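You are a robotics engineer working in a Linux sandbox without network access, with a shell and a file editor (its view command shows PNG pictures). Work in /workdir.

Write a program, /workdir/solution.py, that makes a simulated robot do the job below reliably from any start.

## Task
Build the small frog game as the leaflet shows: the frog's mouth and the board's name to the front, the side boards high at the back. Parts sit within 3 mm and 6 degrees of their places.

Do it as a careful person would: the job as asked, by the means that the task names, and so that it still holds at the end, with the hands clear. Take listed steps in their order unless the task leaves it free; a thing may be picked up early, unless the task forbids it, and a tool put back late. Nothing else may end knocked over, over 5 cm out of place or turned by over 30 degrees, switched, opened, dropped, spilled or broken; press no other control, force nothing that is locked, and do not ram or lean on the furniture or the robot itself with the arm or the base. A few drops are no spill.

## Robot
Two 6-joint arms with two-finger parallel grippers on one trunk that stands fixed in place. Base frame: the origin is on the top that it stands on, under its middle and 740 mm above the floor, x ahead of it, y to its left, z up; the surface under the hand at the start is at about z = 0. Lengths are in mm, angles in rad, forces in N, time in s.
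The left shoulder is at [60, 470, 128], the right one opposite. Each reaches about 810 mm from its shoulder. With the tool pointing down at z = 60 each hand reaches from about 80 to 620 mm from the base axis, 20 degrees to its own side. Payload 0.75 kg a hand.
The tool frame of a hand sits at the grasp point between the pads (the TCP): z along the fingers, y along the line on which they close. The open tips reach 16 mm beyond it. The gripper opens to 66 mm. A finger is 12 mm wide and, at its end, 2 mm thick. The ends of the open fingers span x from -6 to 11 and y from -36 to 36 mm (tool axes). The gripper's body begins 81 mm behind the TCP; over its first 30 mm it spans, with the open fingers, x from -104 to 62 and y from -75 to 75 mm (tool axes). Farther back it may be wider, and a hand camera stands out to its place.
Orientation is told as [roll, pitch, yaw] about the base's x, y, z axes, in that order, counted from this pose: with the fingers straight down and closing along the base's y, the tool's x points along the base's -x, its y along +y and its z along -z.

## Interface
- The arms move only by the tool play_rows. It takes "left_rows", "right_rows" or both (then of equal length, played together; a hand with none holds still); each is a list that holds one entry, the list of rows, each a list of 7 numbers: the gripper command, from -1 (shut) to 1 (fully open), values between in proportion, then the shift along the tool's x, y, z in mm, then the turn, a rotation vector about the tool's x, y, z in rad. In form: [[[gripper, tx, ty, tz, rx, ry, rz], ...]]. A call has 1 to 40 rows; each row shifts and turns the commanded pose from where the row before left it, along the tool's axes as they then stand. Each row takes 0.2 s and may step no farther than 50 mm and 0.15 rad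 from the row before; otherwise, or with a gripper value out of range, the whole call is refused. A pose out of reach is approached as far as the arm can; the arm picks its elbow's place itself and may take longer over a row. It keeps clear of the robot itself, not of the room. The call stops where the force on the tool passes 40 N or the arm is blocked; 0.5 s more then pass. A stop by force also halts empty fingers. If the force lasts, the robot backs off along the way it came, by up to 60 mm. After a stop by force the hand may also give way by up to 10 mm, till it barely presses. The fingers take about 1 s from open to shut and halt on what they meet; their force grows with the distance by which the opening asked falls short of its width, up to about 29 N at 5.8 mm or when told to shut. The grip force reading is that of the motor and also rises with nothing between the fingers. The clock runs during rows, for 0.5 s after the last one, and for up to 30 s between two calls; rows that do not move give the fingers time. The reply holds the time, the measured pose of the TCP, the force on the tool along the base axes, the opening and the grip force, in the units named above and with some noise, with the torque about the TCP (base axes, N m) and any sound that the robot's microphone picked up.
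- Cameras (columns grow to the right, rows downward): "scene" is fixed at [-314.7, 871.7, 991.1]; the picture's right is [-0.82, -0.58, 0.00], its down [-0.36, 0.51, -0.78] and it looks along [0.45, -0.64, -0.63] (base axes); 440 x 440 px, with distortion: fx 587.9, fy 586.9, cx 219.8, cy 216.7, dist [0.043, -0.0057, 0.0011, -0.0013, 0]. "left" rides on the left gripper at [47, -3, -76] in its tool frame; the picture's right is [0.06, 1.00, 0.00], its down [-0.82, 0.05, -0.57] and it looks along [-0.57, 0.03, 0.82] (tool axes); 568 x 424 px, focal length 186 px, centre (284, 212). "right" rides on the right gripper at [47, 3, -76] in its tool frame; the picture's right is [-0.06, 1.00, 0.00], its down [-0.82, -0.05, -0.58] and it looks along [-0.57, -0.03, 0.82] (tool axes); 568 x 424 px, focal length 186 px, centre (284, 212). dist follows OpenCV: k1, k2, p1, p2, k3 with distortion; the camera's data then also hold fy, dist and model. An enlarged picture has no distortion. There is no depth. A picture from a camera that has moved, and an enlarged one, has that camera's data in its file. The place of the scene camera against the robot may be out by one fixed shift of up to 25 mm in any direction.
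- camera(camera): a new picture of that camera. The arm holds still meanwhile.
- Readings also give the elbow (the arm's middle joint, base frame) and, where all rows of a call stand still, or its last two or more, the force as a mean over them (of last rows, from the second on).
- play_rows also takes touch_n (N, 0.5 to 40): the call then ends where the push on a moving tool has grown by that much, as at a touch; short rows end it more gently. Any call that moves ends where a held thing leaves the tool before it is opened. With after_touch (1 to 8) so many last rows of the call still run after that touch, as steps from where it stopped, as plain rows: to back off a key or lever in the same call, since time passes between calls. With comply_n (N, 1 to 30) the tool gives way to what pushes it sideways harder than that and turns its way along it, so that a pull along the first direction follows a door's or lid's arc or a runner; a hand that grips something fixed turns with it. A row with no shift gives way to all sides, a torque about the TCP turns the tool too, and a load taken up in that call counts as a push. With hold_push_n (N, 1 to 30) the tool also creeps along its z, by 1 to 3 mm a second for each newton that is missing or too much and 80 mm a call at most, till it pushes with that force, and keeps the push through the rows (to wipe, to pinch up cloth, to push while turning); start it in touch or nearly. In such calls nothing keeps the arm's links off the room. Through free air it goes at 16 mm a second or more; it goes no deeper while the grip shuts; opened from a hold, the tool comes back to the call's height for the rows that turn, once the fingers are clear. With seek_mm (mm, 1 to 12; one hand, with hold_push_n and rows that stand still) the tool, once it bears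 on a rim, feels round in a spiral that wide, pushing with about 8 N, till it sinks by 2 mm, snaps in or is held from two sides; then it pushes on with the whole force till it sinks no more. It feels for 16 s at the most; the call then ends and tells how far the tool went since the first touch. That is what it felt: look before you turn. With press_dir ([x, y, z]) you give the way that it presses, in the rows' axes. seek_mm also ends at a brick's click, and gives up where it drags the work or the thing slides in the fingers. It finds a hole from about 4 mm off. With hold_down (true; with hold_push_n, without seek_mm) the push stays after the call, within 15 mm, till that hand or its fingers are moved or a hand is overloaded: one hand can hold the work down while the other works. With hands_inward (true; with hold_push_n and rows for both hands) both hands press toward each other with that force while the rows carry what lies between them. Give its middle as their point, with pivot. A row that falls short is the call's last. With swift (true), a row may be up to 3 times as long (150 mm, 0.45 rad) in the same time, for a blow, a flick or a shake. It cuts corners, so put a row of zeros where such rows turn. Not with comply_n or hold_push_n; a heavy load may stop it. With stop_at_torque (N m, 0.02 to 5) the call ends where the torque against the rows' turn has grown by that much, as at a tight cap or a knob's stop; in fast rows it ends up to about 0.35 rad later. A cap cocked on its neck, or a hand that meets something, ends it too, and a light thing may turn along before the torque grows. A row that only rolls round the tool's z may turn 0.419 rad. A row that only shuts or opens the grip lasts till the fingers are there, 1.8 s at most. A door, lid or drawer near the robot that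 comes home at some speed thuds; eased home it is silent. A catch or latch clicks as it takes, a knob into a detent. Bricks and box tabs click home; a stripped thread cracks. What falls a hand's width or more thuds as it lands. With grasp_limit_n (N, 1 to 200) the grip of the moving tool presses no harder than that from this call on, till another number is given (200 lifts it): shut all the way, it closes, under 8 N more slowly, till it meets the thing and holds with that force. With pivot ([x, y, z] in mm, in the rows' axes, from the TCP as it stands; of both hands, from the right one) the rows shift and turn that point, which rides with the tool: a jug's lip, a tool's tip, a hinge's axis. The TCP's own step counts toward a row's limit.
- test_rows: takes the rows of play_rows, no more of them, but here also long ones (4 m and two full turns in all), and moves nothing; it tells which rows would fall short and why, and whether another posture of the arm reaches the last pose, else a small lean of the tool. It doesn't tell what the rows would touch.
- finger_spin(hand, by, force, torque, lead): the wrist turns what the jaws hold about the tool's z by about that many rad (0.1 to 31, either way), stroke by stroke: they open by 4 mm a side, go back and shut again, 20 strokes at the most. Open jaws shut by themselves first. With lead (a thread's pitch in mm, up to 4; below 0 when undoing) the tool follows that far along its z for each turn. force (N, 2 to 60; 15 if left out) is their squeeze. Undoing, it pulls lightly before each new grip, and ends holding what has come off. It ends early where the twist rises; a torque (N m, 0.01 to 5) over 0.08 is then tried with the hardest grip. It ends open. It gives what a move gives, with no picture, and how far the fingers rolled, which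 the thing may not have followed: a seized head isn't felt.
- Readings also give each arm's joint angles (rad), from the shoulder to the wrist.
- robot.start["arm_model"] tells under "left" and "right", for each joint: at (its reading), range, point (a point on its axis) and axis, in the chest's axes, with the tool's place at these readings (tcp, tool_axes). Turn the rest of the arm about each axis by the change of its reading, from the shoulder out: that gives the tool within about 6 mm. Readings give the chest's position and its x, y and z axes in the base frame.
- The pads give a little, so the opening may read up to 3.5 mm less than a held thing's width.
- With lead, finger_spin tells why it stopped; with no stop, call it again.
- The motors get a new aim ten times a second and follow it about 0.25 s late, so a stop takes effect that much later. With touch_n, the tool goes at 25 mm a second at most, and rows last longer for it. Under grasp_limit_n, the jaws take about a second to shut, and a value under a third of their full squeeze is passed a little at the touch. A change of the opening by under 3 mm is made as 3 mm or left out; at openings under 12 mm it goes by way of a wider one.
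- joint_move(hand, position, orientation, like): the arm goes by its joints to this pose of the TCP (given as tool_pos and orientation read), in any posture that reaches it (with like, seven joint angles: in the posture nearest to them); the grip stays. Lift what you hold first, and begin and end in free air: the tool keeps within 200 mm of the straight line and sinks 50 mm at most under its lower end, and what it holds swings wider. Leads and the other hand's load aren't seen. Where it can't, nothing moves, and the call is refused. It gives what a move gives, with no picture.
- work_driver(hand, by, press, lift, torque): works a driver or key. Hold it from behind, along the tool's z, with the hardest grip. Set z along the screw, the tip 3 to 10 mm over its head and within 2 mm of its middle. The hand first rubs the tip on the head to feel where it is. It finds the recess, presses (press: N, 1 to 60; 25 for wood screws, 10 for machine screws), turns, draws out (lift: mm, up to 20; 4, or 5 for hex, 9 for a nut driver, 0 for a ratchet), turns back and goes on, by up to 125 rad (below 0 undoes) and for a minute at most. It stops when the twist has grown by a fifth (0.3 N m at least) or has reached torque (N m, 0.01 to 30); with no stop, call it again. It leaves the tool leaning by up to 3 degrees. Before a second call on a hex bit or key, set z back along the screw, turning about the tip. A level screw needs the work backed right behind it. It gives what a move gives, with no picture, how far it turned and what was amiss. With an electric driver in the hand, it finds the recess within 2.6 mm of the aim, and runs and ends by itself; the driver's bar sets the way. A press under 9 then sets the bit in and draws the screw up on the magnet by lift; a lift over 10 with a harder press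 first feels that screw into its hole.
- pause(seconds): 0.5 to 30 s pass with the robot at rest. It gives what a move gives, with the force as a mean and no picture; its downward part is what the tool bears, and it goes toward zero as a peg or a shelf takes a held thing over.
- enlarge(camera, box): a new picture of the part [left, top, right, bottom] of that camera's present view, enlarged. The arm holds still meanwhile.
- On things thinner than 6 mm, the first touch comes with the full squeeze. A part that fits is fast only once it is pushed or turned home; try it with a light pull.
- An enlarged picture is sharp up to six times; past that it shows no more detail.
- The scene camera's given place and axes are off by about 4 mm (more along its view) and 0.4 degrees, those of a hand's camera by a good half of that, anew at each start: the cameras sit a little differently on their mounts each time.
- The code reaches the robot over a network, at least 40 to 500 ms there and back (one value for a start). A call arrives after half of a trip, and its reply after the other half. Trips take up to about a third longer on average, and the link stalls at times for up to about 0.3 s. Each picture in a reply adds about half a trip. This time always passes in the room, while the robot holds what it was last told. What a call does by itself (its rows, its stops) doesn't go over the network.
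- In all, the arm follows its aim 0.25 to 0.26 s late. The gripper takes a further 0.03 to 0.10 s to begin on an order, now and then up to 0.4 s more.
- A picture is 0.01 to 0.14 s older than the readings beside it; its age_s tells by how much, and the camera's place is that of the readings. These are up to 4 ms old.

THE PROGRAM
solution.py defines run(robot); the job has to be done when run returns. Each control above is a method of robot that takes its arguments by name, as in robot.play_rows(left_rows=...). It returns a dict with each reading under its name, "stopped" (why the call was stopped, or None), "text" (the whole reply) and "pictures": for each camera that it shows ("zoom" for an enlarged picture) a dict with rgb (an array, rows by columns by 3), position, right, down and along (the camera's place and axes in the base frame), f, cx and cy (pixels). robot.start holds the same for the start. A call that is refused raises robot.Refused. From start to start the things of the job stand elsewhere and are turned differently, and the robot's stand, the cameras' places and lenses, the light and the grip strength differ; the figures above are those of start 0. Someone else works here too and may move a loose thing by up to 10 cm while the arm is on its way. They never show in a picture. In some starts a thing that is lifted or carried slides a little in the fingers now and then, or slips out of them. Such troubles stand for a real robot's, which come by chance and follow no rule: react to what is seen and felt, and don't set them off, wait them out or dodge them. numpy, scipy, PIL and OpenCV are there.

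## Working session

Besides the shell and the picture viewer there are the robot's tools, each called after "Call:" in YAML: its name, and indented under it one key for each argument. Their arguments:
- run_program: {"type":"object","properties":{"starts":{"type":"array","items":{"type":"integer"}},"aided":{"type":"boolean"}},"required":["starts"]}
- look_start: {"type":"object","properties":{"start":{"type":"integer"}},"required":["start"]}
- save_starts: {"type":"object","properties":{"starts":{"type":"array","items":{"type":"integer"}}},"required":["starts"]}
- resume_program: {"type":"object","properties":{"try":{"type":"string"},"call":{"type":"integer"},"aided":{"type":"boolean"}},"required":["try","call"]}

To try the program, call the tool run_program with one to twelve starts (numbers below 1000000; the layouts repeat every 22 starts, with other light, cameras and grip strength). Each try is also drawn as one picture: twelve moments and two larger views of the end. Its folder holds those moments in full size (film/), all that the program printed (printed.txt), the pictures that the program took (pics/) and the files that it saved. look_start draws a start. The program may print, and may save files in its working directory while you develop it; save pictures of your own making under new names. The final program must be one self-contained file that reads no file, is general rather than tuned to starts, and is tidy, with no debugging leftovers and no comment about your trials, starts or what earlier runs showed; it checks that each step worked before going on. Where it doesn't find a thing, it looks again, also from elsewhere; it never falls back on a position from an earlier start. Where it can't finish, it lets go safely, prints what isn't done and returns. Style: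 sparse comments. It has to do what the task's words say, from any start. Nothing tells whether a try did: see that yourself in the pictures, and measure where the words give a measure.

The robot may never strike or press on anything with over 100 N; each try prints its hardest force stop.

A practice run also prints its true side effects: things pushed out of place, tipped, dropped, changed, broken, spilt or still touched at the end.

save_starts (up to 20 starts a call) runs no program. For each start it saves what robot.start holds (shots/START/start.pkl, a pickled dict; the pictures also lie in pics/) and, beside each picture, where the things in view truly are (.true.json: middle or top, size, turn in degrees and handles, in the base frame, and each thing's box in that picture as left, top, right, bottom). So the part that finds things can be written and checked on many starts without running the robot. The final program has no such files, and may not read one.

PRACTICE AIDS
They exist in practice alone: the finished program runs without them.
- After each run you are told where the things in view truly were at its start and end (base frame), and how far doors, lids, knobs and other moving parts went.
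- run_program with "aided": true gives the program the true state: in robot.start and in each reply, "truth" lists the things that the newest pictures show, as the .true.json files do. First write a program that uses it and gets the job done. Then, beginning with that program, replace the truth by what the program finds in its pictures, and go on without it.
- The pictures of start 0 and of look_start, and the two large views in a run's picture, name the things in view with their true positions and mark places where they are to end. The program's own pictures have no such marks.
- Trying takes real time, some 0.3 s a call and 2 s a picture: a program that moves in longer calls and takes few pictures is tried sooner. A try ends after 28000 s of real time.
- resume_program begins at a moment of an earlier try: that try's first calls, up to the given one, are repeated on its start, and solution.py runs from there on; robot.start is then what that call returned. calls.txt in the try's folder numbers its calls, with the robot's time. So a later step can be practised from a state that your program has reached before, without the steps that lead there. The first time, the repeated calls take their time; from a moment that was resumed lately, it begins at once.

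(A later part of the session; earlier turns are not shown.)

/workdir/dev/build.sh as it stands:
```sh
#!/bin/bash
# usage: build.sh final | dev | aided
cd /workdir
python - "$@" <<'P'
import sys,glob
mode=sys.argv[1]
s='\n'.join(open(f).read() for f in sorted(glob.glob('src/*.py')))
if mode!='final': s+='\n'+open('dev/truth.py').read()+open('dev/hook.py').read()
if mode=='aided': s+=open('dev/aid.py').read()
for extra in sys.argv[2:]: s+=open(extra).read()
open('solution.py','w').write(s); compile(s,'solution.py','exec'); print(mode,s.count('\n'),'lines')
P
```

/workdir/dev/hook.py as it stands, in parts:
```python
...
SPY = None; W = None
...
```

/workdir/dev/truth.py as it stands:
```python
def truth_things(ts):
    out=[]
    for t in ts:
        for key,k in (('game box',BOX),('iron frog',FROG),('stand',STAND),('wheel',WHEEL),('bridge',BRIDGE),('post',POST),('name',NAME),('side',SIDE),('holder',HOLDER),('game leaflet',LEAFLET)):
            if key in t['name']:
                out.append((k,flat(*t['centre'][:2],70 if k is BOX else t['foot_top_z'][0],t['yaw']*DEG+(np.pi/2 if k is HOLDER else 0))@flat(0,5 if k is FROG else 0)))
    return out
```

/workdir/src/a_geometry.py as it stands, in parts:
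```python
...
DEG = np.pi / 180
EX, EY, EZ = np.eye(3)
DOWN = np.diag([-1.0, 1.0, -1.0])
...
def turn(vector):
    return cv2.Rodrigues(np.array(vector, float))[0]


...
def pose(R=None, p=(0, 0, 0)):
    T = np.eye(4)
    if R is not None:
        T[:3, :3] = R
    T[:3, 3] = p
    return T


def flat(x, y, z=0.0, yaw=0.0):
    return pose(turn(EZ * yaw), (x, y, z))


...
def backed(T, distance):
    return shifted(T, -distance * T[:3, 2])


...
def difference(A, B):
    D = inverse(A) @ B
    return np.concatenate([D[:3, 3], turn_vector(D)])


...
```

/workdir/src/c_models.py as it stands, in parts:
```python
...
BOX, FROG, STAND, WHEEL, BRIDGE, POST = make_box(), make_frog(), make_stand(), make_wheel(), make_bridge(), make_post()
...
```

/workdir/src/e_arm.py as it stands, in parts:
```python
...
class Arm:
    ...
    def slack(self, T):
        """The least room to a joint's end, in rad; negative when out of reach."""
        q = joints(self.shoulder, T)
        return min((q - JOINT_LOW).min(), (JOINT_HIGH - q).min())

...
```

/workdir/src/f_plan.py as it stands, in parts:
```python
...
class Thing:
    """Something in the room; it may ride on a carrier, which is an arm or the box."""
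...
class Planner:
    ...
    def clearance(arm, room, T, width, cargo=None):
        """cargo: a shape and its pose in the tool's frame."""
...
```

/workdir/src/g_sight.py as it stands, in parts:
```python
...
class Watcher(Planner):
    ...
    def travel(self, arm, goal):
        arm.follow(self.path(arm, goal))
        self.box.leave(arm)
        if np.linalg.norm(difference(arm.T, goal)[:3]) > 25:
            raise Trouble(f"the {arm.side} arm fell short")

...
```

Call:
run_program:
  starts: [0,1,2,3,4,7,8,9,10,11,12,13]
  aided: true

```text
start 0: the program ran to its end; ended at 1334 s after 608 calls; force stops 0; side effects: none; picture: runs/024_start0/film.png
truly, at the start (base frame, mm): frog game box middle [247.0, 73.0, 44.0], turned -83.0 degrees; grooved corner post middle [391.0, -274.0, 35.0], turned 93.0 degrees; grooved corner post middle [294.0, -349.0, 35.0], turned -101.0 degrees; grooved corner post middle [347.0, -326.0, 35.0], turned 46.0 degrees; grooved corner post middle [49.0, -306.0, 35.0], turned -89.0 degrees; green name board middle [311.0, 398.0, 60.0], turned 20.0 degrees; red side board middle [328.0, 353.0, 40.0], turned 20.0 degrees; red side board middle [344.0, 308.0, 40.0], turned 20.0 degrees; green iron frog middle [303.0, -185.0, 30.0], turned -58.0 degrees; black mill stand middle [467.0, -374.0, 22.0], turned 150.0 degrees; brass paddle wheel middle [477.0, -235.0, 15.0], turned -145.0 degrees; black iron bridge middle [170.0, -218.0, 19.0], turned 119.0 degrees; black iron bridge middle [165.0, -360.0, 19.0], turned 20.0 degrees; frog game leaflet middle [591.0, 104.0, 133.0], turned -85.0 degrees; wooden board holder middle [328.0, 353.0, 10.0], turned -70.0 degrees
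truly, at the end (base frame, mm): frog game box middle [247.0, 73.0, 44.0], turned -83.0 degrees; grooved corner post middle [146.0, -82.0, 105.0], turned -173.0 degrees; grooved corner post middle [380.0, -55.0, 105.0], turned -83.0 degrees; grooved corner post middle [347.0, 229.0, 105.0], turned -83.0 degrees; green name board middle [86.0, -12.0, 54.0], turned 90.0 degrees; red side board middle [327.0, 353.0, 40.0], turned 20.0 degrees; red side board middle [344.0, 308.0, 40.0], turned 20.0 degrees; green iron frog middle [255.0, 75.0, 100.0], turned -83.0 degrees; black mill stand middle [183.0, 66.0, 92.0], turned -83.0 degrees; brass paddle wheel middle [183.0, 65.0, 103.0], turned -83.0 degrees; black iron bridge middle [176.0, 158.0, 89.0], turned 98.0 degrees; black iron bridge middle [197.0, -24.0, 89.0], turned -84.0 degrees; wooden board holder middle [327.0, 353.0, 10.0], turned -70.0 degrees
not found: mill stand
the post has shifted in the hand
the post won't go in
the name board isn't seen in the hand
the name board isn't seen in the hand
the name board isn't seen in the hand
the name board isn't seen in the hand
the board isn't seen in the hand
the board isn't seen in the hand
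the board isn't seen in the hand
the board isn't seen in the hand
the board isn't seen in the hand
the board isn't seen in the hand
the board isn't seen in the hand
the board isn't seen in the hand
the name board isn't seen in the hand
the board isn't seen in the hand
not in place: 1 x name board, 2 x side board
calls 608 pics 190 real 1777 cpu 208

start 1: the program ran to its end; ended at 640 s after 310 calls; force stops 0; side effects: none; picture: runs/024_start1/film.png
truly, at the start (base frame, mm): frog game box middle [325.0, 11.0, 44.0], turned -88.0 degrees; grooved corner post middle [387.0, -355.0, 35.0], turned 136.0 degrees; grooved corner post middle [347.0, -492.0, 35.0], turned -84.0 degrees; grooved corner post middle [529.0, -267.0, 35.0], turned 89.0 degrees; grooved corner post middle [299.0, -321.0, 35.0], turned 130.0 degrees; green name board middle [280.0, 364.0, 60.0], turned 1.0 degrees; red side board middle [281.0, 316.0, 40.0], turned 1.0 degrees; red side board middle [282.0, 268.0, 40.0], turned 1.0 degrees; green iron frog middle [184.0, -271.0, 30.0], turned -66.0 degrees; black mill stand middle [375.0, -244.0, 22.0], turned -91.0 degrees; brass paddle wheel middle [439.0, -422.0, 15.0], turned -26.0 degrees; black iron bridge middle [187.0, -422.0, 19.0], turned 138.0 degrees; black iron bridge middle [140.0, -111.0, 19.0], turned 107.0 degrees; frog game leaflet middle [611.0, 69.0, 133.0], turned -85.0 degrees; wooden board holder middle [281.0, 316.0, 10.0], turned -89.0 degrees
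truly, at the end (base frame, mm): frog game box middle [325.0, 11.0, 44.0], turned -88.0 degrees; grooved corner post middle [387.0, -355.0, 35.0], turned 136.0 degrees; grooved corner post middle [347.0, -492.0, 35.0], turned -84.0 degrees; grooved corner post middle [529.0, -267.0, 35.0], turned 89.0 degrees; grooved corner post middle [299.0, -321.0, 35.0], turned 130.0 degrees; green name board middle [280.0, 364.0, 60.0], turned 1.0 degrees; red side board middle [281.0, 316.0, 40.0], turned 1.0 degrees; red side board middle [282.0, 268.0, 40.0], turned 1.0 degrees; green iron frog middle [333.0, 11.0, 100.0], turned -88.0 degrees; black mill stand middle [260.0, 9.0, 92.0], turned 91.0 degrees; brass paddle wheel middle [259.0, 7.0, 103.0], turned 91.0 degrees; black iron bridge middle [187.0, -422.0, 19.0], turned 138.0 degrees; black iron bridge middle [263.0, 100.0, 89.0], turned 92.0 degrees; wooden board holder middle [281.0, 316.0, 10.0], turned -89.0 degrees
the frog won't go in
that grasp is too near the robot
that grasp is too near the robot
that grasp is too near the robot
that grasp is too near the robot
that grasp is too near the robot
that grasp is too near the robot
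that grasp is too near the robot
that grasp is too near the robot
that grasp is too near the robot
that grasp is too near the robot
that grasp is too near the robot
that grasp is too near the robot
that grasp is too near the robot
that grasp is too near the robot
not in place: 1 x bridge, 4 x post, 1 x name board, 2 x side board
calls 310 pics 85 real 903 cpu 126

start 2: the program ran to its end; ended at 781 s after 382 calls; force stops 1, the hardest at 48 N; side effects: none; picture: runs/024_start2/film.png
truly, at the start (base frame, mm): frog game box middle [347.0, 50.0, 44.0], turned -91.0 degrees; grooved corner post middle [451.0, -190.0, 35.0], turned -124.0 degrees; grooved corner post middle [107.0, -227.0, 35.0], turned 47.0 degrees; grooved corner post middle [295.0, -276.0, 35.0], turned 41.0 degrees; grooved corner post middle [451.0, -267.0, 35.0], turned 22.0 degrees; green name board middle [299.0, 413.0, 60.0], turned -15.0 degrees; red side board middle [287.0, 366.0, 40.0], turned -15.0 degrees; red side board middle [275.0, 320.0, 40.0], turned -15.0 degrees; green iron frog middle [292.0, -178.0, 30.0], turned -77.0 degrees; black mill stand middle [334.0, -423.0, 22.0], turned 5.0 degrees; brass paddle wheel middle [172.0, -361.0, 15.0], turned 105.0 degrees; black iron bridge middle [386.0, -309.0, 19.0], turned -142.0 degrees; black iron bridge middle [142.0, -66.0, 19.0], turned 114.0 degrees; wooden board holder middle [287.0, 366.0, 10.0], turned -105.0 degrees; frog game leaflet middle [652.0, 120.0, 133.0], turned -87.0 degrees
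truly, at the end (base frame, mm): frog game box middle [347.0, 50.0, 44.0], turned -91.0 degrees; grooved corner post middle [451.0, -190.0, 35.0], turned -124.0 degrees; grooved corner post middle [107.0, -227.0, 35.0], turned 46.0 degrees; grooved corner post middle [295.0, -276.0, 35.0], turned 41.0 degrees; grooved corner post middle [451.0, -267.0, 35.0], turned 22.0 degrees; green name board middle [299.0, 413.0, 60.0], turned -15.0 degrees; red side board middle [287.0, 366.0, 40.0], turned -15.0 degrees; red side board middle [275.0, 320.0, 40.0], turned -15.0 degrees; green iron frog middle [356.0, 50.0, 100.0], turned -90.0 degrees; black mill stand middle [283.0, 50.0, 92.0], turned 90.0 degrees; brass paddle wheel middle [172.0, -361.0, 15.0], turned 105.0 degrees; black iron bridge middle [386.0, -309.0, 19.0], turned -142.0 degrees; black iron bridge middle [142.0, -66.0, 19.0], turned 114.0 degrees; wooden board holder middle [287.0, 366.0, 10.0], turned -105.0 degrees
stopped in row 11 (right hand): the held thing left the tool; the commanded pose is now the measured one
the mill stand has slipped out of the hand
not found: mill stand
the mill stand won't go in
that grasp is too near the robot
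that grasp is too near the robot
that grasp is too near the robot
that grasp is too near the robot
that grasp is too near the robot
that grasp is too near the robot
that grasp is too near the robot
that grasp is too near the robot
that grasp is too near the robot
that grasp is too near the robot
stopped in row 4 (right hand): the force on the tool passed its limit at 48 N (the readings are from after the stop); the commanded pose is now the measured one
that grasp is too near the robot
that grasp is too near the robot
that grasp is too near the robot
that grasp is too near the robot
the right arm fell short
not in place: 1 x paddle wheel, 2 x bridge, 4 x post, 1 x name board, 2 x side board
calls 382 pics 121 real 1061 cpu 183

start 3: the program ran to its end; ended at 538 s after 276 calls; force stops 0; side effects: none; picture: runs/024_start3/film.png
truly, at the start (base frame, mm): frog game box middle [273.0, 43.0, 44.0], turned -85.0 degrees; grooved corner post middle [197.0, -290.0, 35.0], turned -144.0 degrees; grooved corner post middle [263.0, -316.0, 35.0], turned -144.0 degrees; grooved corner post middle [320.0, -393.0, 35.0], turned 98.0 degrees; grooved corner post middle [374.0, -258.0, 35.0], turned -175.0 degrees; green name board middle [235.0, 356.0, 60.0], turned 0.0 degrees; red side board middle [234.0, 308.0, 40.0], turned 0.0 degrees; red side board middle [234.0, 260.0, 40.0], turned 0.0 degrees; green iron frog middle [59.0, -122.0, 30.0], turned -65.0 degrees; black mill stand middle [1.0, -284.0, 22.0], turned -51.0 degrees; brass paddle wheel middle [248.0, -453.0, 15.0], turned -160.0 degrees; black iron bridge middle [174.0, -384.0, 19.0], turned -12.0 degrees; black iron bridge middle [212.0, -225.0, 19.0], turned 178.0 degrees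; frog game leaflet middle [556.0, 7.0, 133.0], turned -92.0 degrees; wooden board holder middle [234.0, 308.0, 10.0], turned -90.0 degrees
truly, at the end (base frame, mm): frog game box middle [273.0, 43.0, 44.0], turned -85.0 degrees; grooved corner post middle [197.0, -290.0, 35.0], turned -144.0 degrees; grooved corner post middle [263.0, -316.0, 35.0], turned -144.0 degrees; grooved corner post middle [320.0, -393.0, 35.0], turned 98.0 degrees; grooved corner post middle [374.0, -258.0, 35.0], turned -175.0 degrees; green name board middle [235.0, 356.0, 60.0], turned 0.0 degrees; red side board middle [234.0, 308.0, 40.0], turned 0.0 degrees; red side board middle [234.0, 260.0, 40.0], turned 0.0 degrees; green iron frog middle [282.0, 44.0, 100.0], turned -85.0 degrees; black mill stand middle [208.0, 38.0, 92.0], turned 95.0 degrees; brass paddle wheel middle [208.0, 40.0, 103.0], turned 95.0 degrees; black iron bridge middle [174.0, -384.0, 19.0], turned -12.0 degrees; black iron bridge middle [205.0, 129.0, 89.0], turned -85.0 degrees; wooden board holder middle [234.0, 308.0, 10.0], turned -90.0 degrees
that grasp is too near the robot
that grasp is too near the robot
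that grasp is too near the robot
that grasp is too near the robot
that grasp is too near the robot
that grasp is too near the robot
that grasp is too near the robot
that grasp is too near the robot
that grasp is too near the robot
that grasp is too near the robot
that grasp is too near the robot
that grasp is too near the robot
that grasp is too near the robot
that grasp is too near the robot
not in place: 1 x bridge, 4 x post, 1 x name board, 2 x side board
calls 276 pics 73 real 733 cpu 84

start 4: the program ran to its end; ended at 420 s after 190 calls; force stops 0; side effects: none; picture: runs/024_start4/film.png
truly, at the start (base frame, mm): frog game box middle [278.0, 29.0, 44.0], turned -176.0 degrees; grooved corner post middle [278.0, -348.0, 35.0], turned -50.0 degrees; grooved corner post middle [366.0, -203.0, 35.0], turned 77.0 degrees; grooved corner post middle [404.0, -451.0, 35.0], turned 139.0 degrees; grooved corner post middle [428.0, -170.0, 35.0], turned 176.0 degrees; green name board middle [392.0, 355.0, 60.0], turned -3.0 degrees; red side board middle [389.0, 307.0, 40.0], turned -3.0 degrees; red side board middle [386.0, 259.0, 40.0], turned -3.0 degrees; green iron frog middle [241.0, -248.0, 30.0], turned -115.0 degrees; black mill stand middle [378.0, -301.0, 22.0], turned -147.0 degrees; brass paddle wheel middle [531.0, -455.0, 15.0], turned -108.0 degrees; black iron bridge middle [275.0, -163.0, 19.0], turned -26.0 degrees; black iron bridge middle [215.0, -444.0, 19.0], turned -21.0 degrees; frog game leaflet middle [624.0, -29.0, 133.0], turned -79.0 degrees; wooden board holder middle [389.0, 307.0, 10.0], turned -93.0 degrees
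truly, at the end (base frame, mm): frog game box middle [278.0, 29.0, 44.0], turned -176.0 degrees; grooved corner post middle [278.0, -348.0, 35.0], turned -50.0 degrees; grooved corner post middle [366.0, -203.0, 35.0], turned 77.0 degrees; grooved corner post middle [404.0, -451.0, 35.0], turned 139.0 degrees; grooved corner post middle [428.0, -170.0, 35.0], turned 176.0 degrees; green name board middle [392.0, 355.0, 60.0], turned -3.0 degrees; red side board middle [389.0, 307.0, 40.0], turned -3.0 degrees; red side board middle [386.0, 259.0, 40.0], turned -3.0 degrees; green iron frog middle [278.0, 21.0, 100.0], turned -176.0 degrees; black mill stand middle [273.0, 94.0, 92.0], turned 4.0 degrees; brass paddle wheel middle [163.0, -1.0, 85.0], turned -59.0 degrees; black iron bridge middle [275.0, -163.0, 19.0], turned -26.0 degrees; black iron bridge middle [215.0, -444.0, 19.0], turned -21.0 degrees; wooden board holder middle [389.0, 307.0, 10.0], turned -93.0 degrees
the paddle wheel has shifted in the hand
no way to bring the paddle wheel to its seat
no way to bring the paddle wheel to its seat
no way to bring the paddle wheel to its seat
no way to bring the paddle wheel to its seat
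no way to bring the paddle wheel to its seat
no way to bring the paddle wheel to its seat
no way to bring the paddle wheel to its seat
no way to bring the paddle wheel to its seat
no way to bring the paddle wheel to its seat
no way to bring the paddle wheel to its seat
no way to bring the paddle wheel to its seat
no way to bring the paddle wheel to its seat
no way to bring the paddle wheel to its seat
not in place: 1 x paddle wheel, 2 x bridge, 4 x post, 1 x name board, 2 x side board
calls 190 pics 54 real 657 cpu 95

start 7: the program ran to its end; ended at 1645 s after 714 calls; force stops 0; side effects: none; picture: runs/024_start7/film.png
truly, at the start (base frame, mm): frog game box middle [353.0, 24.0, 44.0], turned -87.0 degrees; grooved corner post middle [451.0, -320.0, 35.0], turned 170.0 degrees; grooved corner post middle [345.0, -472.0, 35.0], turned -29.0 degrees; grooved corner post middle [381.0, -360.0, 35.0], turned -52.0 degrees; grooved corner post middle [363.0, -237.0, 35.0], turned 117.0 degrees; green name board middle [277.0, 363.0, 60.0], turned 7.0 degrees; red side board middle [283.0, 315.0, 40.0], turned 7.0 degrees; red side board middle [289.0, 268.0, 40.0], turned 7.0 degrees; green iron frog middle [238.0, -202.0, 30.0], turned 147.0 degrees; black mill stand middle [269.0, -336.0, 22.0], turned -31.0 degrees; brass paddle wheel middle [597.0, -335.0, 15.0], turned 2.0 degrees; black iron bridge middle [437.0, -230.0, 19.0], turned 155.0 degrees; black iron bridge middle [67.0, -239.0, 19.0], turned 115.0 degrees; wooden board holder middle [283.0, 315.0, 10.0], turned -83.0 degrees; frog game leaflet middle [645.0, 102.0, 133.0], turned -91.0 degrees
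truly, at the end (base frame, mm): frog game box middle [353.0, 24.0, 44.0], turned -87.0 degrees; grooved corner post middle [478.0, -112.0, 105.0], turned -87.0 degrees; grooved corner post middle [464.0, 173.0, 105.0], turned 94.0 degrees; grooved corner post middle [228.0, 161.0, 105.0], turned 93.0 degrees; grooved corner post middle [241.0, -124.0, 105.0], turned 3.0 degrees; green name board middle [471.0, 29.0, 124.0], turned -87.0 degrees; red side board middle [361.0, -118.0, 104.0], turned 3.0 degrees; red side board middle [345.0, 167.0, 104.0], turned 3.0 degrees; green iron frog middle [361.0, 25.0, 100.0], turned -87.0 degrees; black mill stand middle [288.0, 22.0, 92.0], turned 92.0 degrees; brass paddle wheel middle [288.0, 22.0, 103.0], turned 92.0 degrees; black iron bridge middle [289.0, 113.0, 89.0], turned -87.0 degrees; black iron bridge middle [297.0, -71.0, 89.0], turned 93.0 degrees; wooden board holder middle [283.0, 314.0, 10.0], turned -83.0 degrees
the frog isn't where it was
the bridge has shifted in the hand
the bridge has shifted in the hand
the bridge has shifted in the hand
stopped in row 9 (right hand): the held thing left the tool; the commanded pose is now the measured one
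the post has slipped out of the hand
the name board won't go in
the frog game is built
calls 714 pics 216 real 1955 cpu 176

start 8: the program ran to its end; ended at 5397 s after 2351 calls; force stops 0; side effects: none; picture: runs/024_start8/film.png
truly, at the start (base frame, mm): frog game box middle [357.0, 25.0, 44.0], turned -92.0 degrees; grooved corner post middle [283.0, -358.0, 35.0], turned -77.0 degrees; grooved corner post middle [122.0, -166.0, 35.0], turned -45.0 degrees; grooved corner post middle [541.0, -459.0, 35.0], turned -52.0 degrees; grooved corner post middle [464.0, -480.0, 35.0], turned 136.0 degrees; green name board middle [300.0, 350.0, 60.0], turned -20.0 degrees; red side board middle [284.0, 305.0, 40.0], turned -20.0 degrees; red side board middle [267.0, 260.0, 40.0], turned -20.0 degrees; green iron frog middle [323.0, -262.0, 30.0], turned -105.0 degrees; black mill stand middle [409.0, -292.0, 22.0], turned 93.0 degrees; brass paddle wheel middle [175.0, -308.0, 15.0], turned 13.0 degrees; black iron bridge middle [221.0, -412.0, 19.0], turned -54.0 degrees; black iron bridge middle [493.0, -265.0, 19.0], turned -2.0 degrees; wooden board holder middle [284.0, 305.0, 10.0], turned -110.0 degrees; frog game leaflet middle [645.0, 108.0, 133.0], turned -89.0 degrees
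truly, at the end (base frame, mm): frog game box middle [357.0, 25.0, 44.0], turned -92.0 degrees; grooved corner post middle [283.0, -358.0, 35.0], turned -77.0 degrees; grooved corner post middle [122.0, -166.0, 35.0], turned -45.0 degrees; grooved corner post middle [541.0, -459.0, 35.0], turned -52.0 degrees; grooved corner post middle [464.0, -480.0, 35.0], turned 136.0 degrees; green name board middle [300.0, 350.0, 60.0], turned -20.0 degrees; red side board middle [284.0, 305.0, 40.0], turned -20.0 degrees; red side board middle [267.0, 260.0, 40.0], turned -20.0 degrees; green iron frog middle [365.0, 24.0, 100.0], turned -92.0 degrees; black mill stand middle [292.0, 27.0, 92.0], turned -92.0 degrees; brass paddle wheel middle [292.0, 29.0, 103.0], turned -92.0 degrees; black iron bridge middle [221.0, -412.0, 19.0], turned -54.0 degrees; black iron bridge middle [301.0, 119.0, 89.0], turned 89.0 degrees; wooden board holder middle [284.0, 305.0, 10.0], turned -110.0 degrees
the mill stand won't go in
the bridge isn't seen in the hand
the box isn't where it was
the box isn't where it was
the bridge isn't where it was
not found: bridge
no free way for the right arm
the right arm fell short
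no free way for the right arm
the right arm fell short
no free way for the right arm
no free way for the right arm
the right arm fell short
no free way for the right arm
the right arm fell short
no free way for the right arm
no free way for the right arm
not in place: 1 x bridge, 4 x post, 1 x name board, 2 x side board
calls 2351 pics 1046 real 4415 cpu 678

start 9: the program ran to its end; ended at 1153 s after 531 calls; force stops 0; side effects: none; picture: runs/024_start9/film.png
truly, at the start (base frame, mm): frog game box middle [358.0, -19.0, 44.0], turned -92.0 degrees; grooved corner post middle [506.0, -255.0, 35.0], turned 160.0 degrees; grooved corner post middle [220.0, -390.0, 35.0], turned 109.0 degrees; grooved corner post middle [473.0, -461.0, 35.0], turned -27.0 degrees; grooved corner post middle [363.0, -224.0, 35.0], turned 123.0 degrees; green name board middle [373.0, 344.0, 60.0], turned -27.0 degrees; red side board middle [351.0, 301.0, 40.0], turned -27.0 degrees; red side board middle [329.0, 259.0, 40.0], turned -27.0 degrees; green iron frog middle [276.0, -283.0, 30.0], turned 101.0 degrees; black mill stand middle [123.0, -103.0, 22.0], turned 60.0 degrees; brass paddle wheel middle [427.0, -283.0, 15.0], turned 84.0 degrees; black iron bridge middle [530.0, -347.0, 19.0], turned 175.0 degrees; black iron bridge middle [388.0, -367.0, 19.0], turned -35.0 degrees; wooden board holder middle [351.0, 301.0, 10.0], turned -117.0 degrees; frog game leaflet middle [636.0, 15.0, 133.0], turned -83.0 degrees
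truly, at the end (base frame, mm): frog game box middle [358.0, -19.0, 44.0], turned -92.0 degrees; grooved corner post middle [244.0, 127.0, 105.0], turned 178.0 degrees; grooved corner post middle [472.0, -166.0, 105.0], turned 0.0 degrees; grooved corner post middle [480.0, 120.0, 105.0], turned 177.0 degrees; grooved corner post middle [236.0, -159.0, 105.0], turned -2.0 degrees; green name board middle [477.0, -23.0, 124.0], turned -92.0 degrees; red side board middle [353.0, -163.0, 104.0], turned -2.0 degrees; red side board middle [361.0, 124.0, 104.0], turned -2.0 degrees; green iron frog middle [366.0, -20.0, 100.0], turned -91.0 degrees; black mill stand middle [293.0, -18.0, 92.0], turned 88.0 degrees; brass paddle wheel middle [292.0, -20.0, 103.0], turned -91.0 degrees; black iron bridge middle [296.0, -109.0, 89.0], turned -92.0 degrees; black iron bridge middle [301.0, 75.0, 89.0], turned 88.0 degrees; wooden board holder middle [351.0, 302.0, 10.0], turned -117.0 degrees
the frog game is built
calls 531 pics 172 real 1513 cpu 176

start 10: the program ran to its end; ended at 1674 s after 716 calls; force stops 0; side effects: none; picture: runs/024_start10/film.png
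truly, at the start (base frame, mm): frog game box middle [333.0, 31.0, 44.0], turned -92.0 degrees; grooved corner post middle [547.0, -371.0, 35.0], turned 42.0 degrees; grooved corner post middle [488.0, -446.0, 35.0], turned -14.0 degrees; grooved corner post middle [519.0, -140.0, 35.0], turned 173.0 degrees; grooved corner post middle [222.0, -228.0, 35.0], turned -43.0 degrees; green name board middle [337.0, 341.0, 60.0], turned -19.0 degrees; red side board middle [321.0, 296.0, 40.0], turned -19.0 degrees; red side board middle [306.0, 251.0, 40.0], turned -19.0 degrees; green iron frog middle [367.0, -219.0, 30.0], turned 119.0 degrees; black mill stand middle [462.0, -321.0, 22.0], turned -5.0 degrees; brass paddle wheel middle [225.0, -328.0, 15.0], turned 77.0 degrees; black iron bridge middle [239.0, -486.0, 19.0], turned 163.0 degrees; black iron bridge middle [131.0, -228.0, 19.0], turned 89.0 degrees; wooden board holder middle [321.0, 296.0, 10.0], turned -109.0 degrees; frog game leaflet middle [651.0, 45.0, 133.0], turned -91.0 degrees
truly, at the end (base frame, mm): frog game box middle [333.0, 31.0, 44.0], turned -92.0 degrees; grooved corner post middle [445.0, -116.0, 105.0], turned -2.0 degrees; grooved corner post middle [209.0, -107.0, 105.0], turned -2.0 degrees; grooved corner post middle [220.0, 179.0, 105.0], turned 178.0 degrees; grooved corner post middle [455.0, 170.0, 105.0], turned 178.0 degrees; green name board middle [449.0, 27.0, 124.0], turned -92.0 degrees; red side board middle [326.0, -111.0, 104.0], turned -2.0 degrees; red side board middle [337.0, 175.0, 104.0], turned -2.0 degrees; green iron frog middle [341.0, 32.0, 100.0], turned -92.0 degrees; black mill stand middle [267.0, 34.0, 92.0], turned 88.0 degrees; brass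 paddle wheel middle [267.0, 36.0, 103.0], turned -92.0 degrees; black iron bridge middle [270.0, -58.0, 89.0], turned -92.0 degrees; black iron bridge middle [276.0, 125.0, 89.0], turned -92.0 degrees; wooden board holder middle [321.0, 296.0, 10.0], turned -109.0 degrees
not found: mill stand
the bridge has shifted in the hand
the post won't go in
the frog game is built
calls 716 pics 234 real 2083 cpu 236

start 11: the program ran to its end; ended at 1413 s after 648 calls; force stops 0; side effects: none; picture: runs/024_start11/film.png
truly, at the start (base frame, mm): frog game box middle [350.0, 27.0, 44.0], turned -89.0 degrees; grooved corner post middle [383.0, -247.0, 35.0], turned -81.0 degrees; grooved corner post middle [448.0, -182.0, 35.0], turned -114.0 degrees; grooved corner post middle [472.0, -317.0, 35.0], turned 30.0 degrees; grooved corner post middle [118.0, -315.0, 35.0], turned -145.0 degrees; green name board middle [296.0, 353.0, 60.0], turned -3.0 degrees; red side board middle [294.0, 305.0, 40.0], turned -3.0 degrees; red side board middle [292.0, 257.0, 40.0], turned -3.0 degrees; green iron frog middle [238.0, -201.0, 30.0], turned -112.0 degrees; black mill stand middle [590.0, -359.0, 22.0], turned 60.0 degrees; brass paddle wheel middle [88.0, -252.0, 15.0], turned -167.0 degrees; black iron bridge middle [312.0, -420.0, 19.0], turned 25.0 degrees; black iron bridge middle [255.0, -336.0, 19.0], turned -158.0 degrees; frog game leaflet middle [619.0, 65.0, 133.0], turned -94.0 degrees; wooden board holder middle [294.0, 305.0, 10.0], turned -93.0 degrees
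truly, at the end (base frame, mm): frog game box middle [322.0, 37.0, 44.0], turned -89.0 degrees; grooved corner post middle [443.0, -103.0, 105.0], turned -179.0 degrees; grooved corner post middle [437.0, 183.0, 105.0], turned 91.0 degrees; grooved corner post middle [201.0, 177.0, 105.0], turned 2.0 degrees; grooved corner post middle [208.0, -109.0, 105.0], turned 178.0 degrees; green name board middle [440.0, 40.0, 124.0], turned -89.0 degrees; red side board middle [325.0, -107.0, 104.0], turned 1.0 degrees; red side board middle [320.0, 180.0, 104.0], turned 1.0 degrees; green iron frog middle [331.0, 38.0, 100.0], turned -89.0 degrees; black mill stand middle [257.0, 35.0, 92.0], turned 91.0 degrees; brass paddle wheel middle [257.0, 35.0, 103.0], turned -89.0 degrees; black iron bridge middle [261.0, 128.0, 89.0], turned -89.0 degrees; black iron bridge middle [264.0, -57.0, 89.0], turned -89.0 degrees; wooden board holder middle [294.0, 306.0, 10.0], turned -92.0 degrees
not found: mill stand, side board
the box isn't where it was
the frog game is built
calls 648 pics 216 real 1879 cpu 327

start 12: the program ran to its end; ended at 1041 s after 547 calls; force stops 0; side effects: none; picture: runs/024_start12/film.png
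truly, at the start (base frame, mm): frog game box middle [315.0, 30.0, 44.0], turned -87.0 degrees; grooved corner post middle [197.0, -476.0, 35.0], turned -96.0 degrees; grooved corner post middle [245.0, -252.0, 35.0], turned -16.0 degrees; grooved corner post middle [502.0, -271.0, 35.0], turned -84.0 degrees; grooved corner post middle [232.0, -394.0, 35.0], turned 159.0 degrees; green name board middle [248.0, 358.0, 60.0], turned 5.0 degrees; red side board middle [252.0, 311.0, 40.0], turned 5.0 degrees; red side board middle [256.0, 263.0, 40.0], turned 5.0 degrees; green iron frog middle [370.0, -198.0, 30.0], turned 74.0 degrees; black mill stand middle [339.0, -447.0, 22.0], turned -145.0 degrees; brass paddle wheel middle [416.0, -351.0, 15.0], turned -19.0 degrees; black iron bridge middle [62.0, -281.0, 19.0], turned -97.0 degrees; black iron bridge middle [548.0, -207.0, 19.0], turned -93.0 degrees; wooden board holder middle [252.0, 311.0, 10.0], turned -85.0 degrees; frog game leaflet middle [619.0, 80.0, 133.0], turned -81.0 degrees
truly, at the end (base frame, mm): frog game box middle [315.0, 30.0, 44.0], turned -87.0 degrees; grooved corner post middle [204.0, -118.0, 105.0], turned 97.0 degrees; grooved corner post middle [189.0, 167.0, 105.0], turned 93.0 degrees; grooved corner post middle [426.0, 179.0, 105.0], turned -177.0 degrees; grooved corner post middle [439.0, -107.0, 105.0], turned 3.0 degrees; green name board middle [432.0, 35.0, 124.0], turned -87.0 degrees; red side board middle [322.0, -111.0, 104.0], turned 3.0 degrees; red side board middle [306.0, 172.0, 104.0], turned 3.0 degrees; green iron frog middle [324.0, 31.0, 100.0], turned -87.0 degrees; black mill stand middle [251.0, 28.0, 92.0], turned 93.0 degrees; brass paddle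 wheel middle [251.0, 28.0, 103.0], turned 93.0 degrees; black iron bridge middle [250.0, 119.0, 89.0], turned 93.0 degrees; black iron bridge middle [260.0, -65.0, 89.0], turned 93.0 degrees; wooden board holder middle [252.0, 311.0, 10.0], turned -85.0 degrees
the side board won't go in
the frog game is built
calls 547 pics 177 real 1471 cpu 146

start 13: the program ran to its end; ended at 1669 s after 774 calls; force stops 0; side effects: none; picture: runs/024_start13/film.png
truly, at the start (base frame, mm): frog game box middle [355.0, 11.0, 44.0], turned -92.0 degrees; grooved corner post middle [228.0, -310.0, 35.0], turned -127.0 degrees; grooved corner post middle [444.0, -277.0, 35.0], turned 171.0 degrees; grooved corner post middle [426.0, -185.0, 35.0], turned 110.0 degrees; grooved corner post middle [472.0, -357.0, 35.0], turned 38.0 degrees; green name board middle [365.0, 352.0, 60.0], turned -9.0 degrees; red side board middle [358.0, 304.0, 40.0], turned -9.0 degrees; red side board middle [350.0, 257.0, 40.0], turned -9.0 degrees; green iron frog middle [175.0, -220.0, 30.0], turned 74.0 degrees; black mill stand middle [316.0, -227.0, 22.0], turned -74.0 degrees; brass paddle wheel middle [552.0, -400.0, 15.0], turned -65.0 degrees; black iron bridge middle [105.0, 16.0, 19.0], turned -80.0 degrees; black iron bridge middle [234.0, -413.0, 19.0], turned -107.0 degrees; frog game leaflet middle [619.0, -37.0, 133.0], turned -89.0 degrees; wooden board holder middle [358.0, 304.0, 10.0], turned -99.0 degrees
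truly, at the end (base frame, mm): frog game box middle [355.0, 11.0, 44.0], turned -92.0 degrees; grooved corner post middle [468.0, -135.0, 105.0], turned 85.0 degrees; grooved corner post middle [477.0, 151.0, 105.0], turned -94.0 degrees; grooved corner post middle [232.0, -128.0, 105.0], turned 2.0 degrees; grooved corner post middle [242.0, 158.0, 105.0], turned 178.0 degrees; green name board middle [472.0, 8.0, 124.0], turned -92.0 degrees; red side board middle [351.0, -130.0, 104.0], turned -2.0 degrees; red side board middle [345.0, 246.0, 40.0], turned -11.0 degrees; green iron frog middle [363.0, 11.0, 100.0], turned -92.0 degrees; black mill stand middle [291.0, 14.0, 92.0], turned 88.0 degrees; brass paddle wheel middle [291.0, 14.0, 103.0], turned 88.0 degrees; black iron bridge middle [298.0, 105.0, 89.0], turned -92.0 degrees; black iron bridge middle [292.0, -78.0, 89.0], turned 88.0 degrees; wooden board holder middle [357.0, 298.0, 10.0], turned -101.0 degrees
the frog won't go in
the side board isn't where it was
not found: side board
not found: side board
not found: side board
not found: side board
not in place: 1 x side board
calls 774 pics 276 real 1881 cpu 278
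```

```bash
cd /workdir; for r in 1 2 3; do echo == $r; grep "PLAN\|too near\|STOP\|fell" runs/024_start$r/log.txt | cut -c1-130 | tail -32 | grep -v "too near"; done; tail -30 runs/024_start2/log.txt | cut -c1-200 | grep -v "END\|left \[  \|^ \["
```

```text
== 1
[116] PLAN frog right from [336.   11.2  97.7] to [338.3  11.2  70. ] tilt 14 cost 7.3  t 349
[131] PLAN mill stand right from [ 374.2 -245.3   -1.4] to [260.9   8.9  70. ] tilt 0 cost 1.4  t 362
[158] PLAN paddle wheel right from [ 437.7 -423.1   -0.5] to [260.2   8.8  87.3] tilt 0 cost 2.2  t 410
[185] PLAN bridge left from [ 140.3 -110.7   -1.2] to [262.4 101.1  70. ] tilt 15 cost 2.9  t 455
[209] PLAN bridge right from [ 187.4 -423.3   -1.3] to [267.1 -82.9  70. ] tilt 15 cost 7.8  t 494
[217] PLAN bridge right from [ 185.6 -422.6   -0.7] to [267.1 -82.9  70. ] tilt 15 cost 9.0  t 505
[224] PLAN bridge right from [ 185.5 -422.6   -0.3] to [267.1 -82.9  70. ] tilt 28 cost 13.6  t 516
[231] PLAN bridge right from [ 185.3 -422.4   -0.2] to [267.1 -82.9  70. ] tilt 16 cost 14.0  t 522
[238] PLAN bridge right from [ 185.6 -422.7   -0.4] to [267.1 -82.9  70. ] tilt 16 cost 15.0  t 534
[245] PLAN bridge right from [ 185.6 -422.6   -0.3] to [267.1 -82.9  70. ] tilt 29 cost 19.7  t 545
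[252] PLAN bridge right from [ 185.1 -422.4   -0.6] to [267.1 -82.9  70. ] tilt 16 cost 20.0  t 553
[259] PLAN bridge right from [ 185.7 -422.5   -0.6] to [267.1 -82.9  70. ] tilt 16 cost 21.0  t 565
[266] PLAN bridge right from [ 185.3 -422.5   -0.2] to [267.1 -82.9  70. ] tilt 29 cost 25.8  t 578
[273] PLAN bridge right from [ 185.2 -422.1   -0.5] to [267.1 -82.9  70. ] tilt 16 cost 25.9  t 584
[280] PLAN bridge right from [ 185.7 -422.4   -0.8] to [267.1 -82.9  70. ] tilt 1 cost 8.2  t 597
[288] PLAN bridge right from [ 185.5 -422.2    0. ] to [267.1 -82.9  70. ] tilt 15 cost 27.0  t 605
[295] PLAN bridge right from [ 185.6 -422.6   -0.1] to [267.1 -82.9  70. ] tilt 29 cost 31.6  t 618
[302] PLAN bridge right from [ 185.3 -422.5   -0.5] to [267.1 -82.9  70. ] tilt 16 cost 32.0  t 625
== 2
[231] PLAN mill stand right from [ 337.9 -418.6   -1.1] to [283.9  48.8  70. ] tilt 15 cost 2.9  t 507
[260] PLAN mill stand right from [283.2  47.7  92.2] to [283.9  48.8  70. ] tilt 15 cost 6.6  t 578
[278] PLAN paddle wheel right from [ 174.8 -362.    -0.1] to [284.   48.8  87.3] tilt 15 cost 8.1  t 597
[285] PLAN paddle wheel right from [ 175.4 -363.7   -0.3] to [284.   48.8  87.3] tilt 14 cost 8.9  t 611
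[292] PLAN paddle wheel right from [ 175.2 -363.1   -0.3] to [284.   48.8  87.3] tilt 15 cost 9.6  t 621
[300] PLAN paddle wheel right from [ 174.4 -362.1   -0.7] to [284.   48.8  87.3] tilt 14 cost 10.6  t 630
[308] PLAN paddle wheel right from [ 175.  -362.8   -0.4] to [284.   48.8  87.3] tilt 28 cost 13.3  t 643
[315] PLAN paddle wheel right from [ 175.4 -363.6   -0.4] to [284.   48.8  87.3] tilt 15 cost 14.1  t 650
[322] PLAN paddle wheel right from [ 175.1 -363.7   -0.8] to [284.   48.8  87.3] tilt 14 cost 15.0  t 655
[329] PLAN paddle wheel right from [ 175.2 -362.9   -1. ] to [284.   48.8  87.3] tilt 16 cost 15.9  t 666
[336] PLAN paddle wheel right from [ 174.6 -362.8   -1. ] to [284.   48.8  87.3] tilt 15 cost 16.7  t 672
[343] PLAN paddle wheel right from [ 174.5 -363.7   -0.6] to [284.   48.8  87.3] tilt 28 cost 19.2  t 692
[349] STOP stopped in row 4 (right hand): the force on the tool passed its limit at 48 N (the readings are from after the stop); t
[349] PLAN paddle wheel right from [ 175.8 -363.9    0.1] to [284.   48.8  87.3] tilt 15 cost 20.0  t 706
[356] PLAN paddle wheel right from [ 175.3 -363.3   -0.7] to [284.   48.8  87.3] tilt 14 cost 20.9  t 720
[363] PLAN paddle wheel right from [ 175.1 -363.1   -0.6] to [284.   48.8  87.3] tilt 16 cost 21.8  t 739
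[370] PLAN paddle wheel right from [ 174.9 -362.8   -0.9] to [284.   48.8  87.3] tilt 15 cost 22.6  t 752
[378] TROUBLE the right arm fell short t 777
== 3
[69] PLAN frog right from [  58.4 -116.1    0.1] to [282.1  46.5  70. ] tilt 15 cost 4.8  t 194
[95] PLAN mill stand right from [  -4.7 -280.9    0.7] to [205.2  39.9  70. ] tilt 0 cost 1.2  t 242
[122] PLAN paddle wheel right from [ 241.  -451.1   -1.1] to [204.6  40.4  87.3] tilt 15 cost 4.3  t 282
[149] PLAN bridge right from [ 207.8 -222.9   -1.1] to [201.5 131.9  70. ] tilt 28 cost 5.6  t 324
[176] PLAN bridge right from [ 167.3 -381.1   -0.5] to [217.7 -50.6  70. ] tilt 0 cost 6.7  t 377
[184] PLAN bridge right from [ 168.5 -382.     0.7] to [217.7 -50.6  70. ] tilt 0 cost 7.0  t 389
[191] PLAN bridge right from [ 169.8 -380.9    0.8] to [217.7 -50.6  70. ] tilt 15 cost 7.1  t 400
[198] PLAN bridge right from [ 169.6 -381.     0.9] to [217.7 -50.6  70. ] tilt 15 cost 7.2  t 412
[205] PLAN bridge right from [ 169.5 -381.1    0.9] to [217.7 -50.6  70. ] tilt 0 cost 12.1  t 423
[212] PLAN bridge right from [ 169.  -381.6    0.9] to [217.7 -50.6  70. ] tilt 1 cost 12.7  t 434
[219] PLAN bridge right from [ 169.3 -381.4   -0.1] to [217.7 -50.6  70. ] tilt 15 cost 13.4  t 445
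[226] PLAN bridge right from [ 169.2 -381.3    0.8] to [217.7 -50.6  70. ] tilt 15 cost 13.2  t 457
[233] PLAN bridge right from [ 169.3 -381.2    0.8] to [217.7 -50.6  70. ] tilt 28 cost 13.4  t 468
[240] PLAN bridge right from [ 169.7 -380.6    0.4] to [217.7 -50.6  70. ] tilt 1 cost 18.0  t 473
[247] PLAN bridge right from [ 169.1 -380.7    1. ] to [217.7 -50.6  70. ] tilt 1 cost 18.5  t 486
[254] PLAN bridge right from [ 169.3 -381.     0.3] to [217.7 -50.6  70. ] tilt 16 cost 19.3  t 498
[261] PLAN bridge right from [ 169.3 -381.     0.8] to [217.7 -50.6  70. ] tilt 15 cost 19.2  t 512
[268] PLAN bridge right from [ 169.4 -381.1    0.7] to [217.7 -50.6  70. ] tilt 29 cost 19.4  t 524
[351]   #118 sight_standing paddle wheel share 0.84 n 240 moved [ 0.7  0.3 -0.7] [ 0.  -0.5  0. ] | vs truth [-3.  -2.6 -0.7] [ 0.1 -0.7 -0. ]
[352] TROUBLE that grasp is too near the robot t 716
[354]  grip left 66.0 -> 66.1
[356]  grip right 63.7 -> 63.7
[356] PLAN paddle wheel right from [ 175.3 -363.3   -0.7] to [284.   48.8  87.3] tilt 14 cost 20.9  t 720
[357]  travel right [ 170.4 -344.4   88.5] off [0.5 0.3 2.1] [-0.2  0.6 -0.1]
[358]   #119 sight_standing paddle wheel share 0.89 n 170 moved [0.2 0.1 0. ] [ 0.2  0.1 -0.1] | vs truth [-2.8 -2.5 -0.6] [ 0.3 -0.6 -0.1]
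[359] TROUBLE that grasp is too near the robot t 735
[361]  grip left 66.0 -> 66.1
[363]  grip right 63.7 -> 63.7
[363] PLAN paddle wheel right from [ 175.1 -363.1   -0.6] to [284.   48.8  87.3] tilt 16 cost 21.8  t 739
[364]  travel right [ 179.9 -379.    89.4] off [-11.9   5.5   5.1] [-5.3 16.2  0.9]
[365]   #120 sight_standing paddle wheel share 0.88 n 227 moved [ 0.3  0.2 -0.3] [0.3 0.6 0.1] | vs truth [-2.5 -2.3 -0.9] [0.6 0.  0. ]
[366] TROUBLE that grasp is too near the robot t 747
[368]  grip left 66.0 -> 66.1
[370]  grip right 63.7 -> 63.7
[370] PLAN paddle wheel right from [ 174.9 -362.8   -0.9] to [284.   48.8  87.3] tilt 15 cost 22.6  t 752
[371]  travel right [ 181.1 -382.4   88. ] off [12.3 -4.   4.2] [  5.8 -16.2   0.9]
[372]   #121 sight_standing paddle wheel share 0.89 n 227 moved [-0.6  0.4  0.6] [-0.1 -0.2 -0.1] | vs truth [-3.1 -1.9 -0.3] [ 0.5 -0.1 -0.1]
[373] TROUBLE that grasp is too near the robot t 768
[375]  grip left 66.0 -> 66.1
[377]  grip right 63.7 -> 63.7
[378] TROUBLE the right arm fell short t 777
[380]  grip left 66.0 -> 66.1
[382]  grip right 66.0 -> 63.7
[382] right [  18.    3.   -3.  -47.   -9.    5.  -40. 1861.  647.   -4.    0.    0. -311. -237. -809.   -1.   -1.   -1.   -0.    0.    0.    0.    0.    0.    0.] [[  1.5   4.4 -12.7  -1.6   1.4   4.
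```

```bash
cd /workdir && cat dev/x_short.py; ls runs/024_start2 runs/020_start4; cat runs/020_start4/printed.txt | cut -c1-400 | head -30
```

```text
def main(W):
    arm = W.arms[1]
    route, part = W.next_move(WHEEL, STEPS[2][1])
    T = part.T @ route.grasp.T
    np.set_printoptions(precision=2)
    arm.opening = route.grasp.opening
    P = W.path(arm, backed(T, 70)); print(len(P), np.array([joints(arm.shoulder, p) for p in P[::3]]))
    try: W.travel(arm, backed(T, 70))
    except Trouble as e: print(e)
    print('q', arm.q, 'cmd', joints(arm.shoulder, arm.command), 'want', arm.solve(backed(T, 70)), SPY.last['right_joint angles'], SPY.last['right_wrist_force'], SPY.last['text'][-500:])
runs/020_start4:
calls.txt
film
film.png
log.pkl
log.txt
pics
printed.txt
solution.py
states.pkl

runs/024_start2:
calls.txt
film
film.png
log.pkl
log.txt
pics
printed.txt
solution.py
states.pkl
23 [[ 1.16  0.58  0.91  0.12  1.38  2.67]
 [ 0.99  0.56  0.99  0.19  1.37  2.51]
 [ 0.75  0.53  1.1   0.28  1.35  2.29]
 [ 0.47  0.49  1.22  0.4   1.34  2.04]
 [ 0.19  0.45  1.35  0.51  1.32  1.78]
 [-0.06  0.42  1.46  0.61  1.31  1.55]
 [-0.26  0.39  1.55  0.7   1.29  1.36]
 [-0.35  0.41  1.61  0.75  1.25  1.24]]
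the right arm fell short
q [-0.24  0.4   1.64  0.82  1.16  1.22] cmd [-0.35  0.42  1.66  0.8   1.14  1.21] want [-0.34  0.44  1.64  0.8   1.17  1.22] [-0.244, 0.403, 0.0, 1.641, 0.82, 1.155, 1.218] [3.5, 18.7, 12.8] 7.9, 470.2, 424.0]
right_tool_pos: [533.2, -450.3, 96.3]
right_orientation: [0.084, 0.735, -1.801]
right_wrist_force: [3.5, 18.7, 12.8]
right_torque: [-2.16, 0.38, -0.07]
right_grip_width: 51.8
right_finger_force: 0.1
right_joint angles: [-0.244, 0.403, 0.0, 1.641, 0.82, 1.155, 1.218]
right_elbow: [227.1, -512.1, 380.9]
right joints allow a turn about the tool's z of: [1.745, -4.189]
chest position: [-0.0, -0.1, 127.9]
chest axes: [[1.0, 0.0, 0.0002], [0.0, 1.0, -0.0003], [-0.0002, 0.0003, 1.0]]
calls 125 pics 0 real 3 cpu 1
```

```bash
cd /workdir && cat > dev/x_near.py <<'P'

def main(W):
    arm = W.arms[1]; rng = np.random.default_rng(0); out = []
    arm.command = arm.read
    W.unseen = []; W.things = [Thing(BOX, flat(900, 0, 70))]
    A = pose(DOWN, arm.shoulder * (1, 1, 0) + (230 * np.cos(.6), 230 * np.sin(.6), 150))
    W.travel(arm, A)
    room = W.room()
    while len(out) < 700:
        r, z, tl, az, roll = rng.uniform(110, 200), rng.uniform(15, 60), rng.uniform(0, 55) * DEG, rng.uniform(-np.pi, np.pi), rng.uniform(-2, 2)
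        T = pose(turn(EZ * az) @ turn(EY * tl) @ turn(EZ * (roll - az + .6)) @ DOWN, arm.shoulder * (1, 1, 0) + (r * np.cos(.6), r * np.sin(.6), z))
        if min(arm.slack(T), arm.slack(backed(T, 70))) < .03 or W.clearance(arm, room, T, 50) < -5: continue
        d1, d2 = difference(arm.command, backed(T, 70)), np.array([0, 0, 70., 0, 0, 0])
        rep = SPY.robot.test_rows(right_rows=[[[0.5, *map(float, d1)], [0.5, *map(float, d2)]]])
        out.append((T, rep['text'], {k: v for k, v in rep.items() if k not in ('text', 'pictures', 'truth')}))
    pickle.dump((arm.shoulder, out), open('near.pkl', 'wb'))
P
dev/build.sh dev dev/x_near.py
```

```text
dev 1868 lines
```

Call:
run_program:
  starts: [2]
  aided: true

```text
start 2: the program ran to its end; ended at 46 s after 701 calls; force stops 0; side effects: none; picture: runs/025_start2/film.png
truly, at the start (base frame, mm): frog game box middle [347.0, 50.0, 44.0], turned -91.0 degrees; grooved corner post middle [451.0, -190.0, 35.0], turned -124.0 degrees; grooved corner post middle [107.0, -227.0, 35.0], turned 47.0 degrees; grooved corner post middle [295.0, -276.0, 35.0], turned 41.0 degrees; grooved corner post middle [451.0, -267.0, 35.0], turned 22.0 degrees; green name board middle [299.0, 413.0, 60.0], turned -15.0 degrees; red side board middle [287.0, 366.0, 40.0], turned -15.0 degrees; red side board middle [275.0, 320.0, 40.0], turned -15.0 degrees; green iron frog middle [292.0, -178.0, 30.0], turned -77.0 degrees; black mill stand middle [334.0, -423.0, 22.0], turned 5.0 degrees; brass paddle wheel middle [172.0, -361.0, 15.0], turned 105.0 degrees; black iron bridge middle [386.0, -309.0, 19.0], turned -142.0 degrees; black iron bridge middle [142.0, -66.0, 19.0], turned 114.0 degrees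; wooden board holder middle [287.0, 366.0, 10.0], turned -105.0 degrees; frog game leaflet middle [652.0, 120.0, 133.0], turned -87.0 degrees
truly, at the end (base frame, mm): frog game box middle [347.0, 50.0, 44.0], turned -91.0 degrees; grooved corner post middle [451.0, -190.0, 35.0], turned -124.0 degrees; grooved corner post middle [107.0, -227.0, 35.0], turned 47.0 degrees; grooved corner post middle [295.0, -276.0, 35.0], turned 41.0 degrees; grooved corner post middle [451.0, -267.0, 35.0], turned 22.0 degrees; green name board middle [299.0, 413.0, 60.0], turned -15.0 degrees; red side board middle [287.0, 366.0, 40.0], turned -15.0 degrees; red side board middle [275.0, 320.0, 40.0], turned -15.0 degrees; green iron frog middle [292.0, -178.0, 30.0], turned -77.0 degrees; black mill stand middle [334.0, -423.0, 22.0], turned 5.0 degrees; brass paddle wheel middle [172.0, -361.0, 15.0], turned 105.0 degrees; black iron bridge middle [386.0, -309.0, 19.0], turned -142.0 degrees; black iron bridge middle [142.0, -66.0, 19.0], turned 114.0 degrees; wooden board holder middle [287.0, 366.0, 10.0], turned -105.0 degrees; frog game leaflet middle [652.0, 120.0, 133.0], turned -87.0 degrees
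calls 1 pics 0 real 74 cpu 3
```

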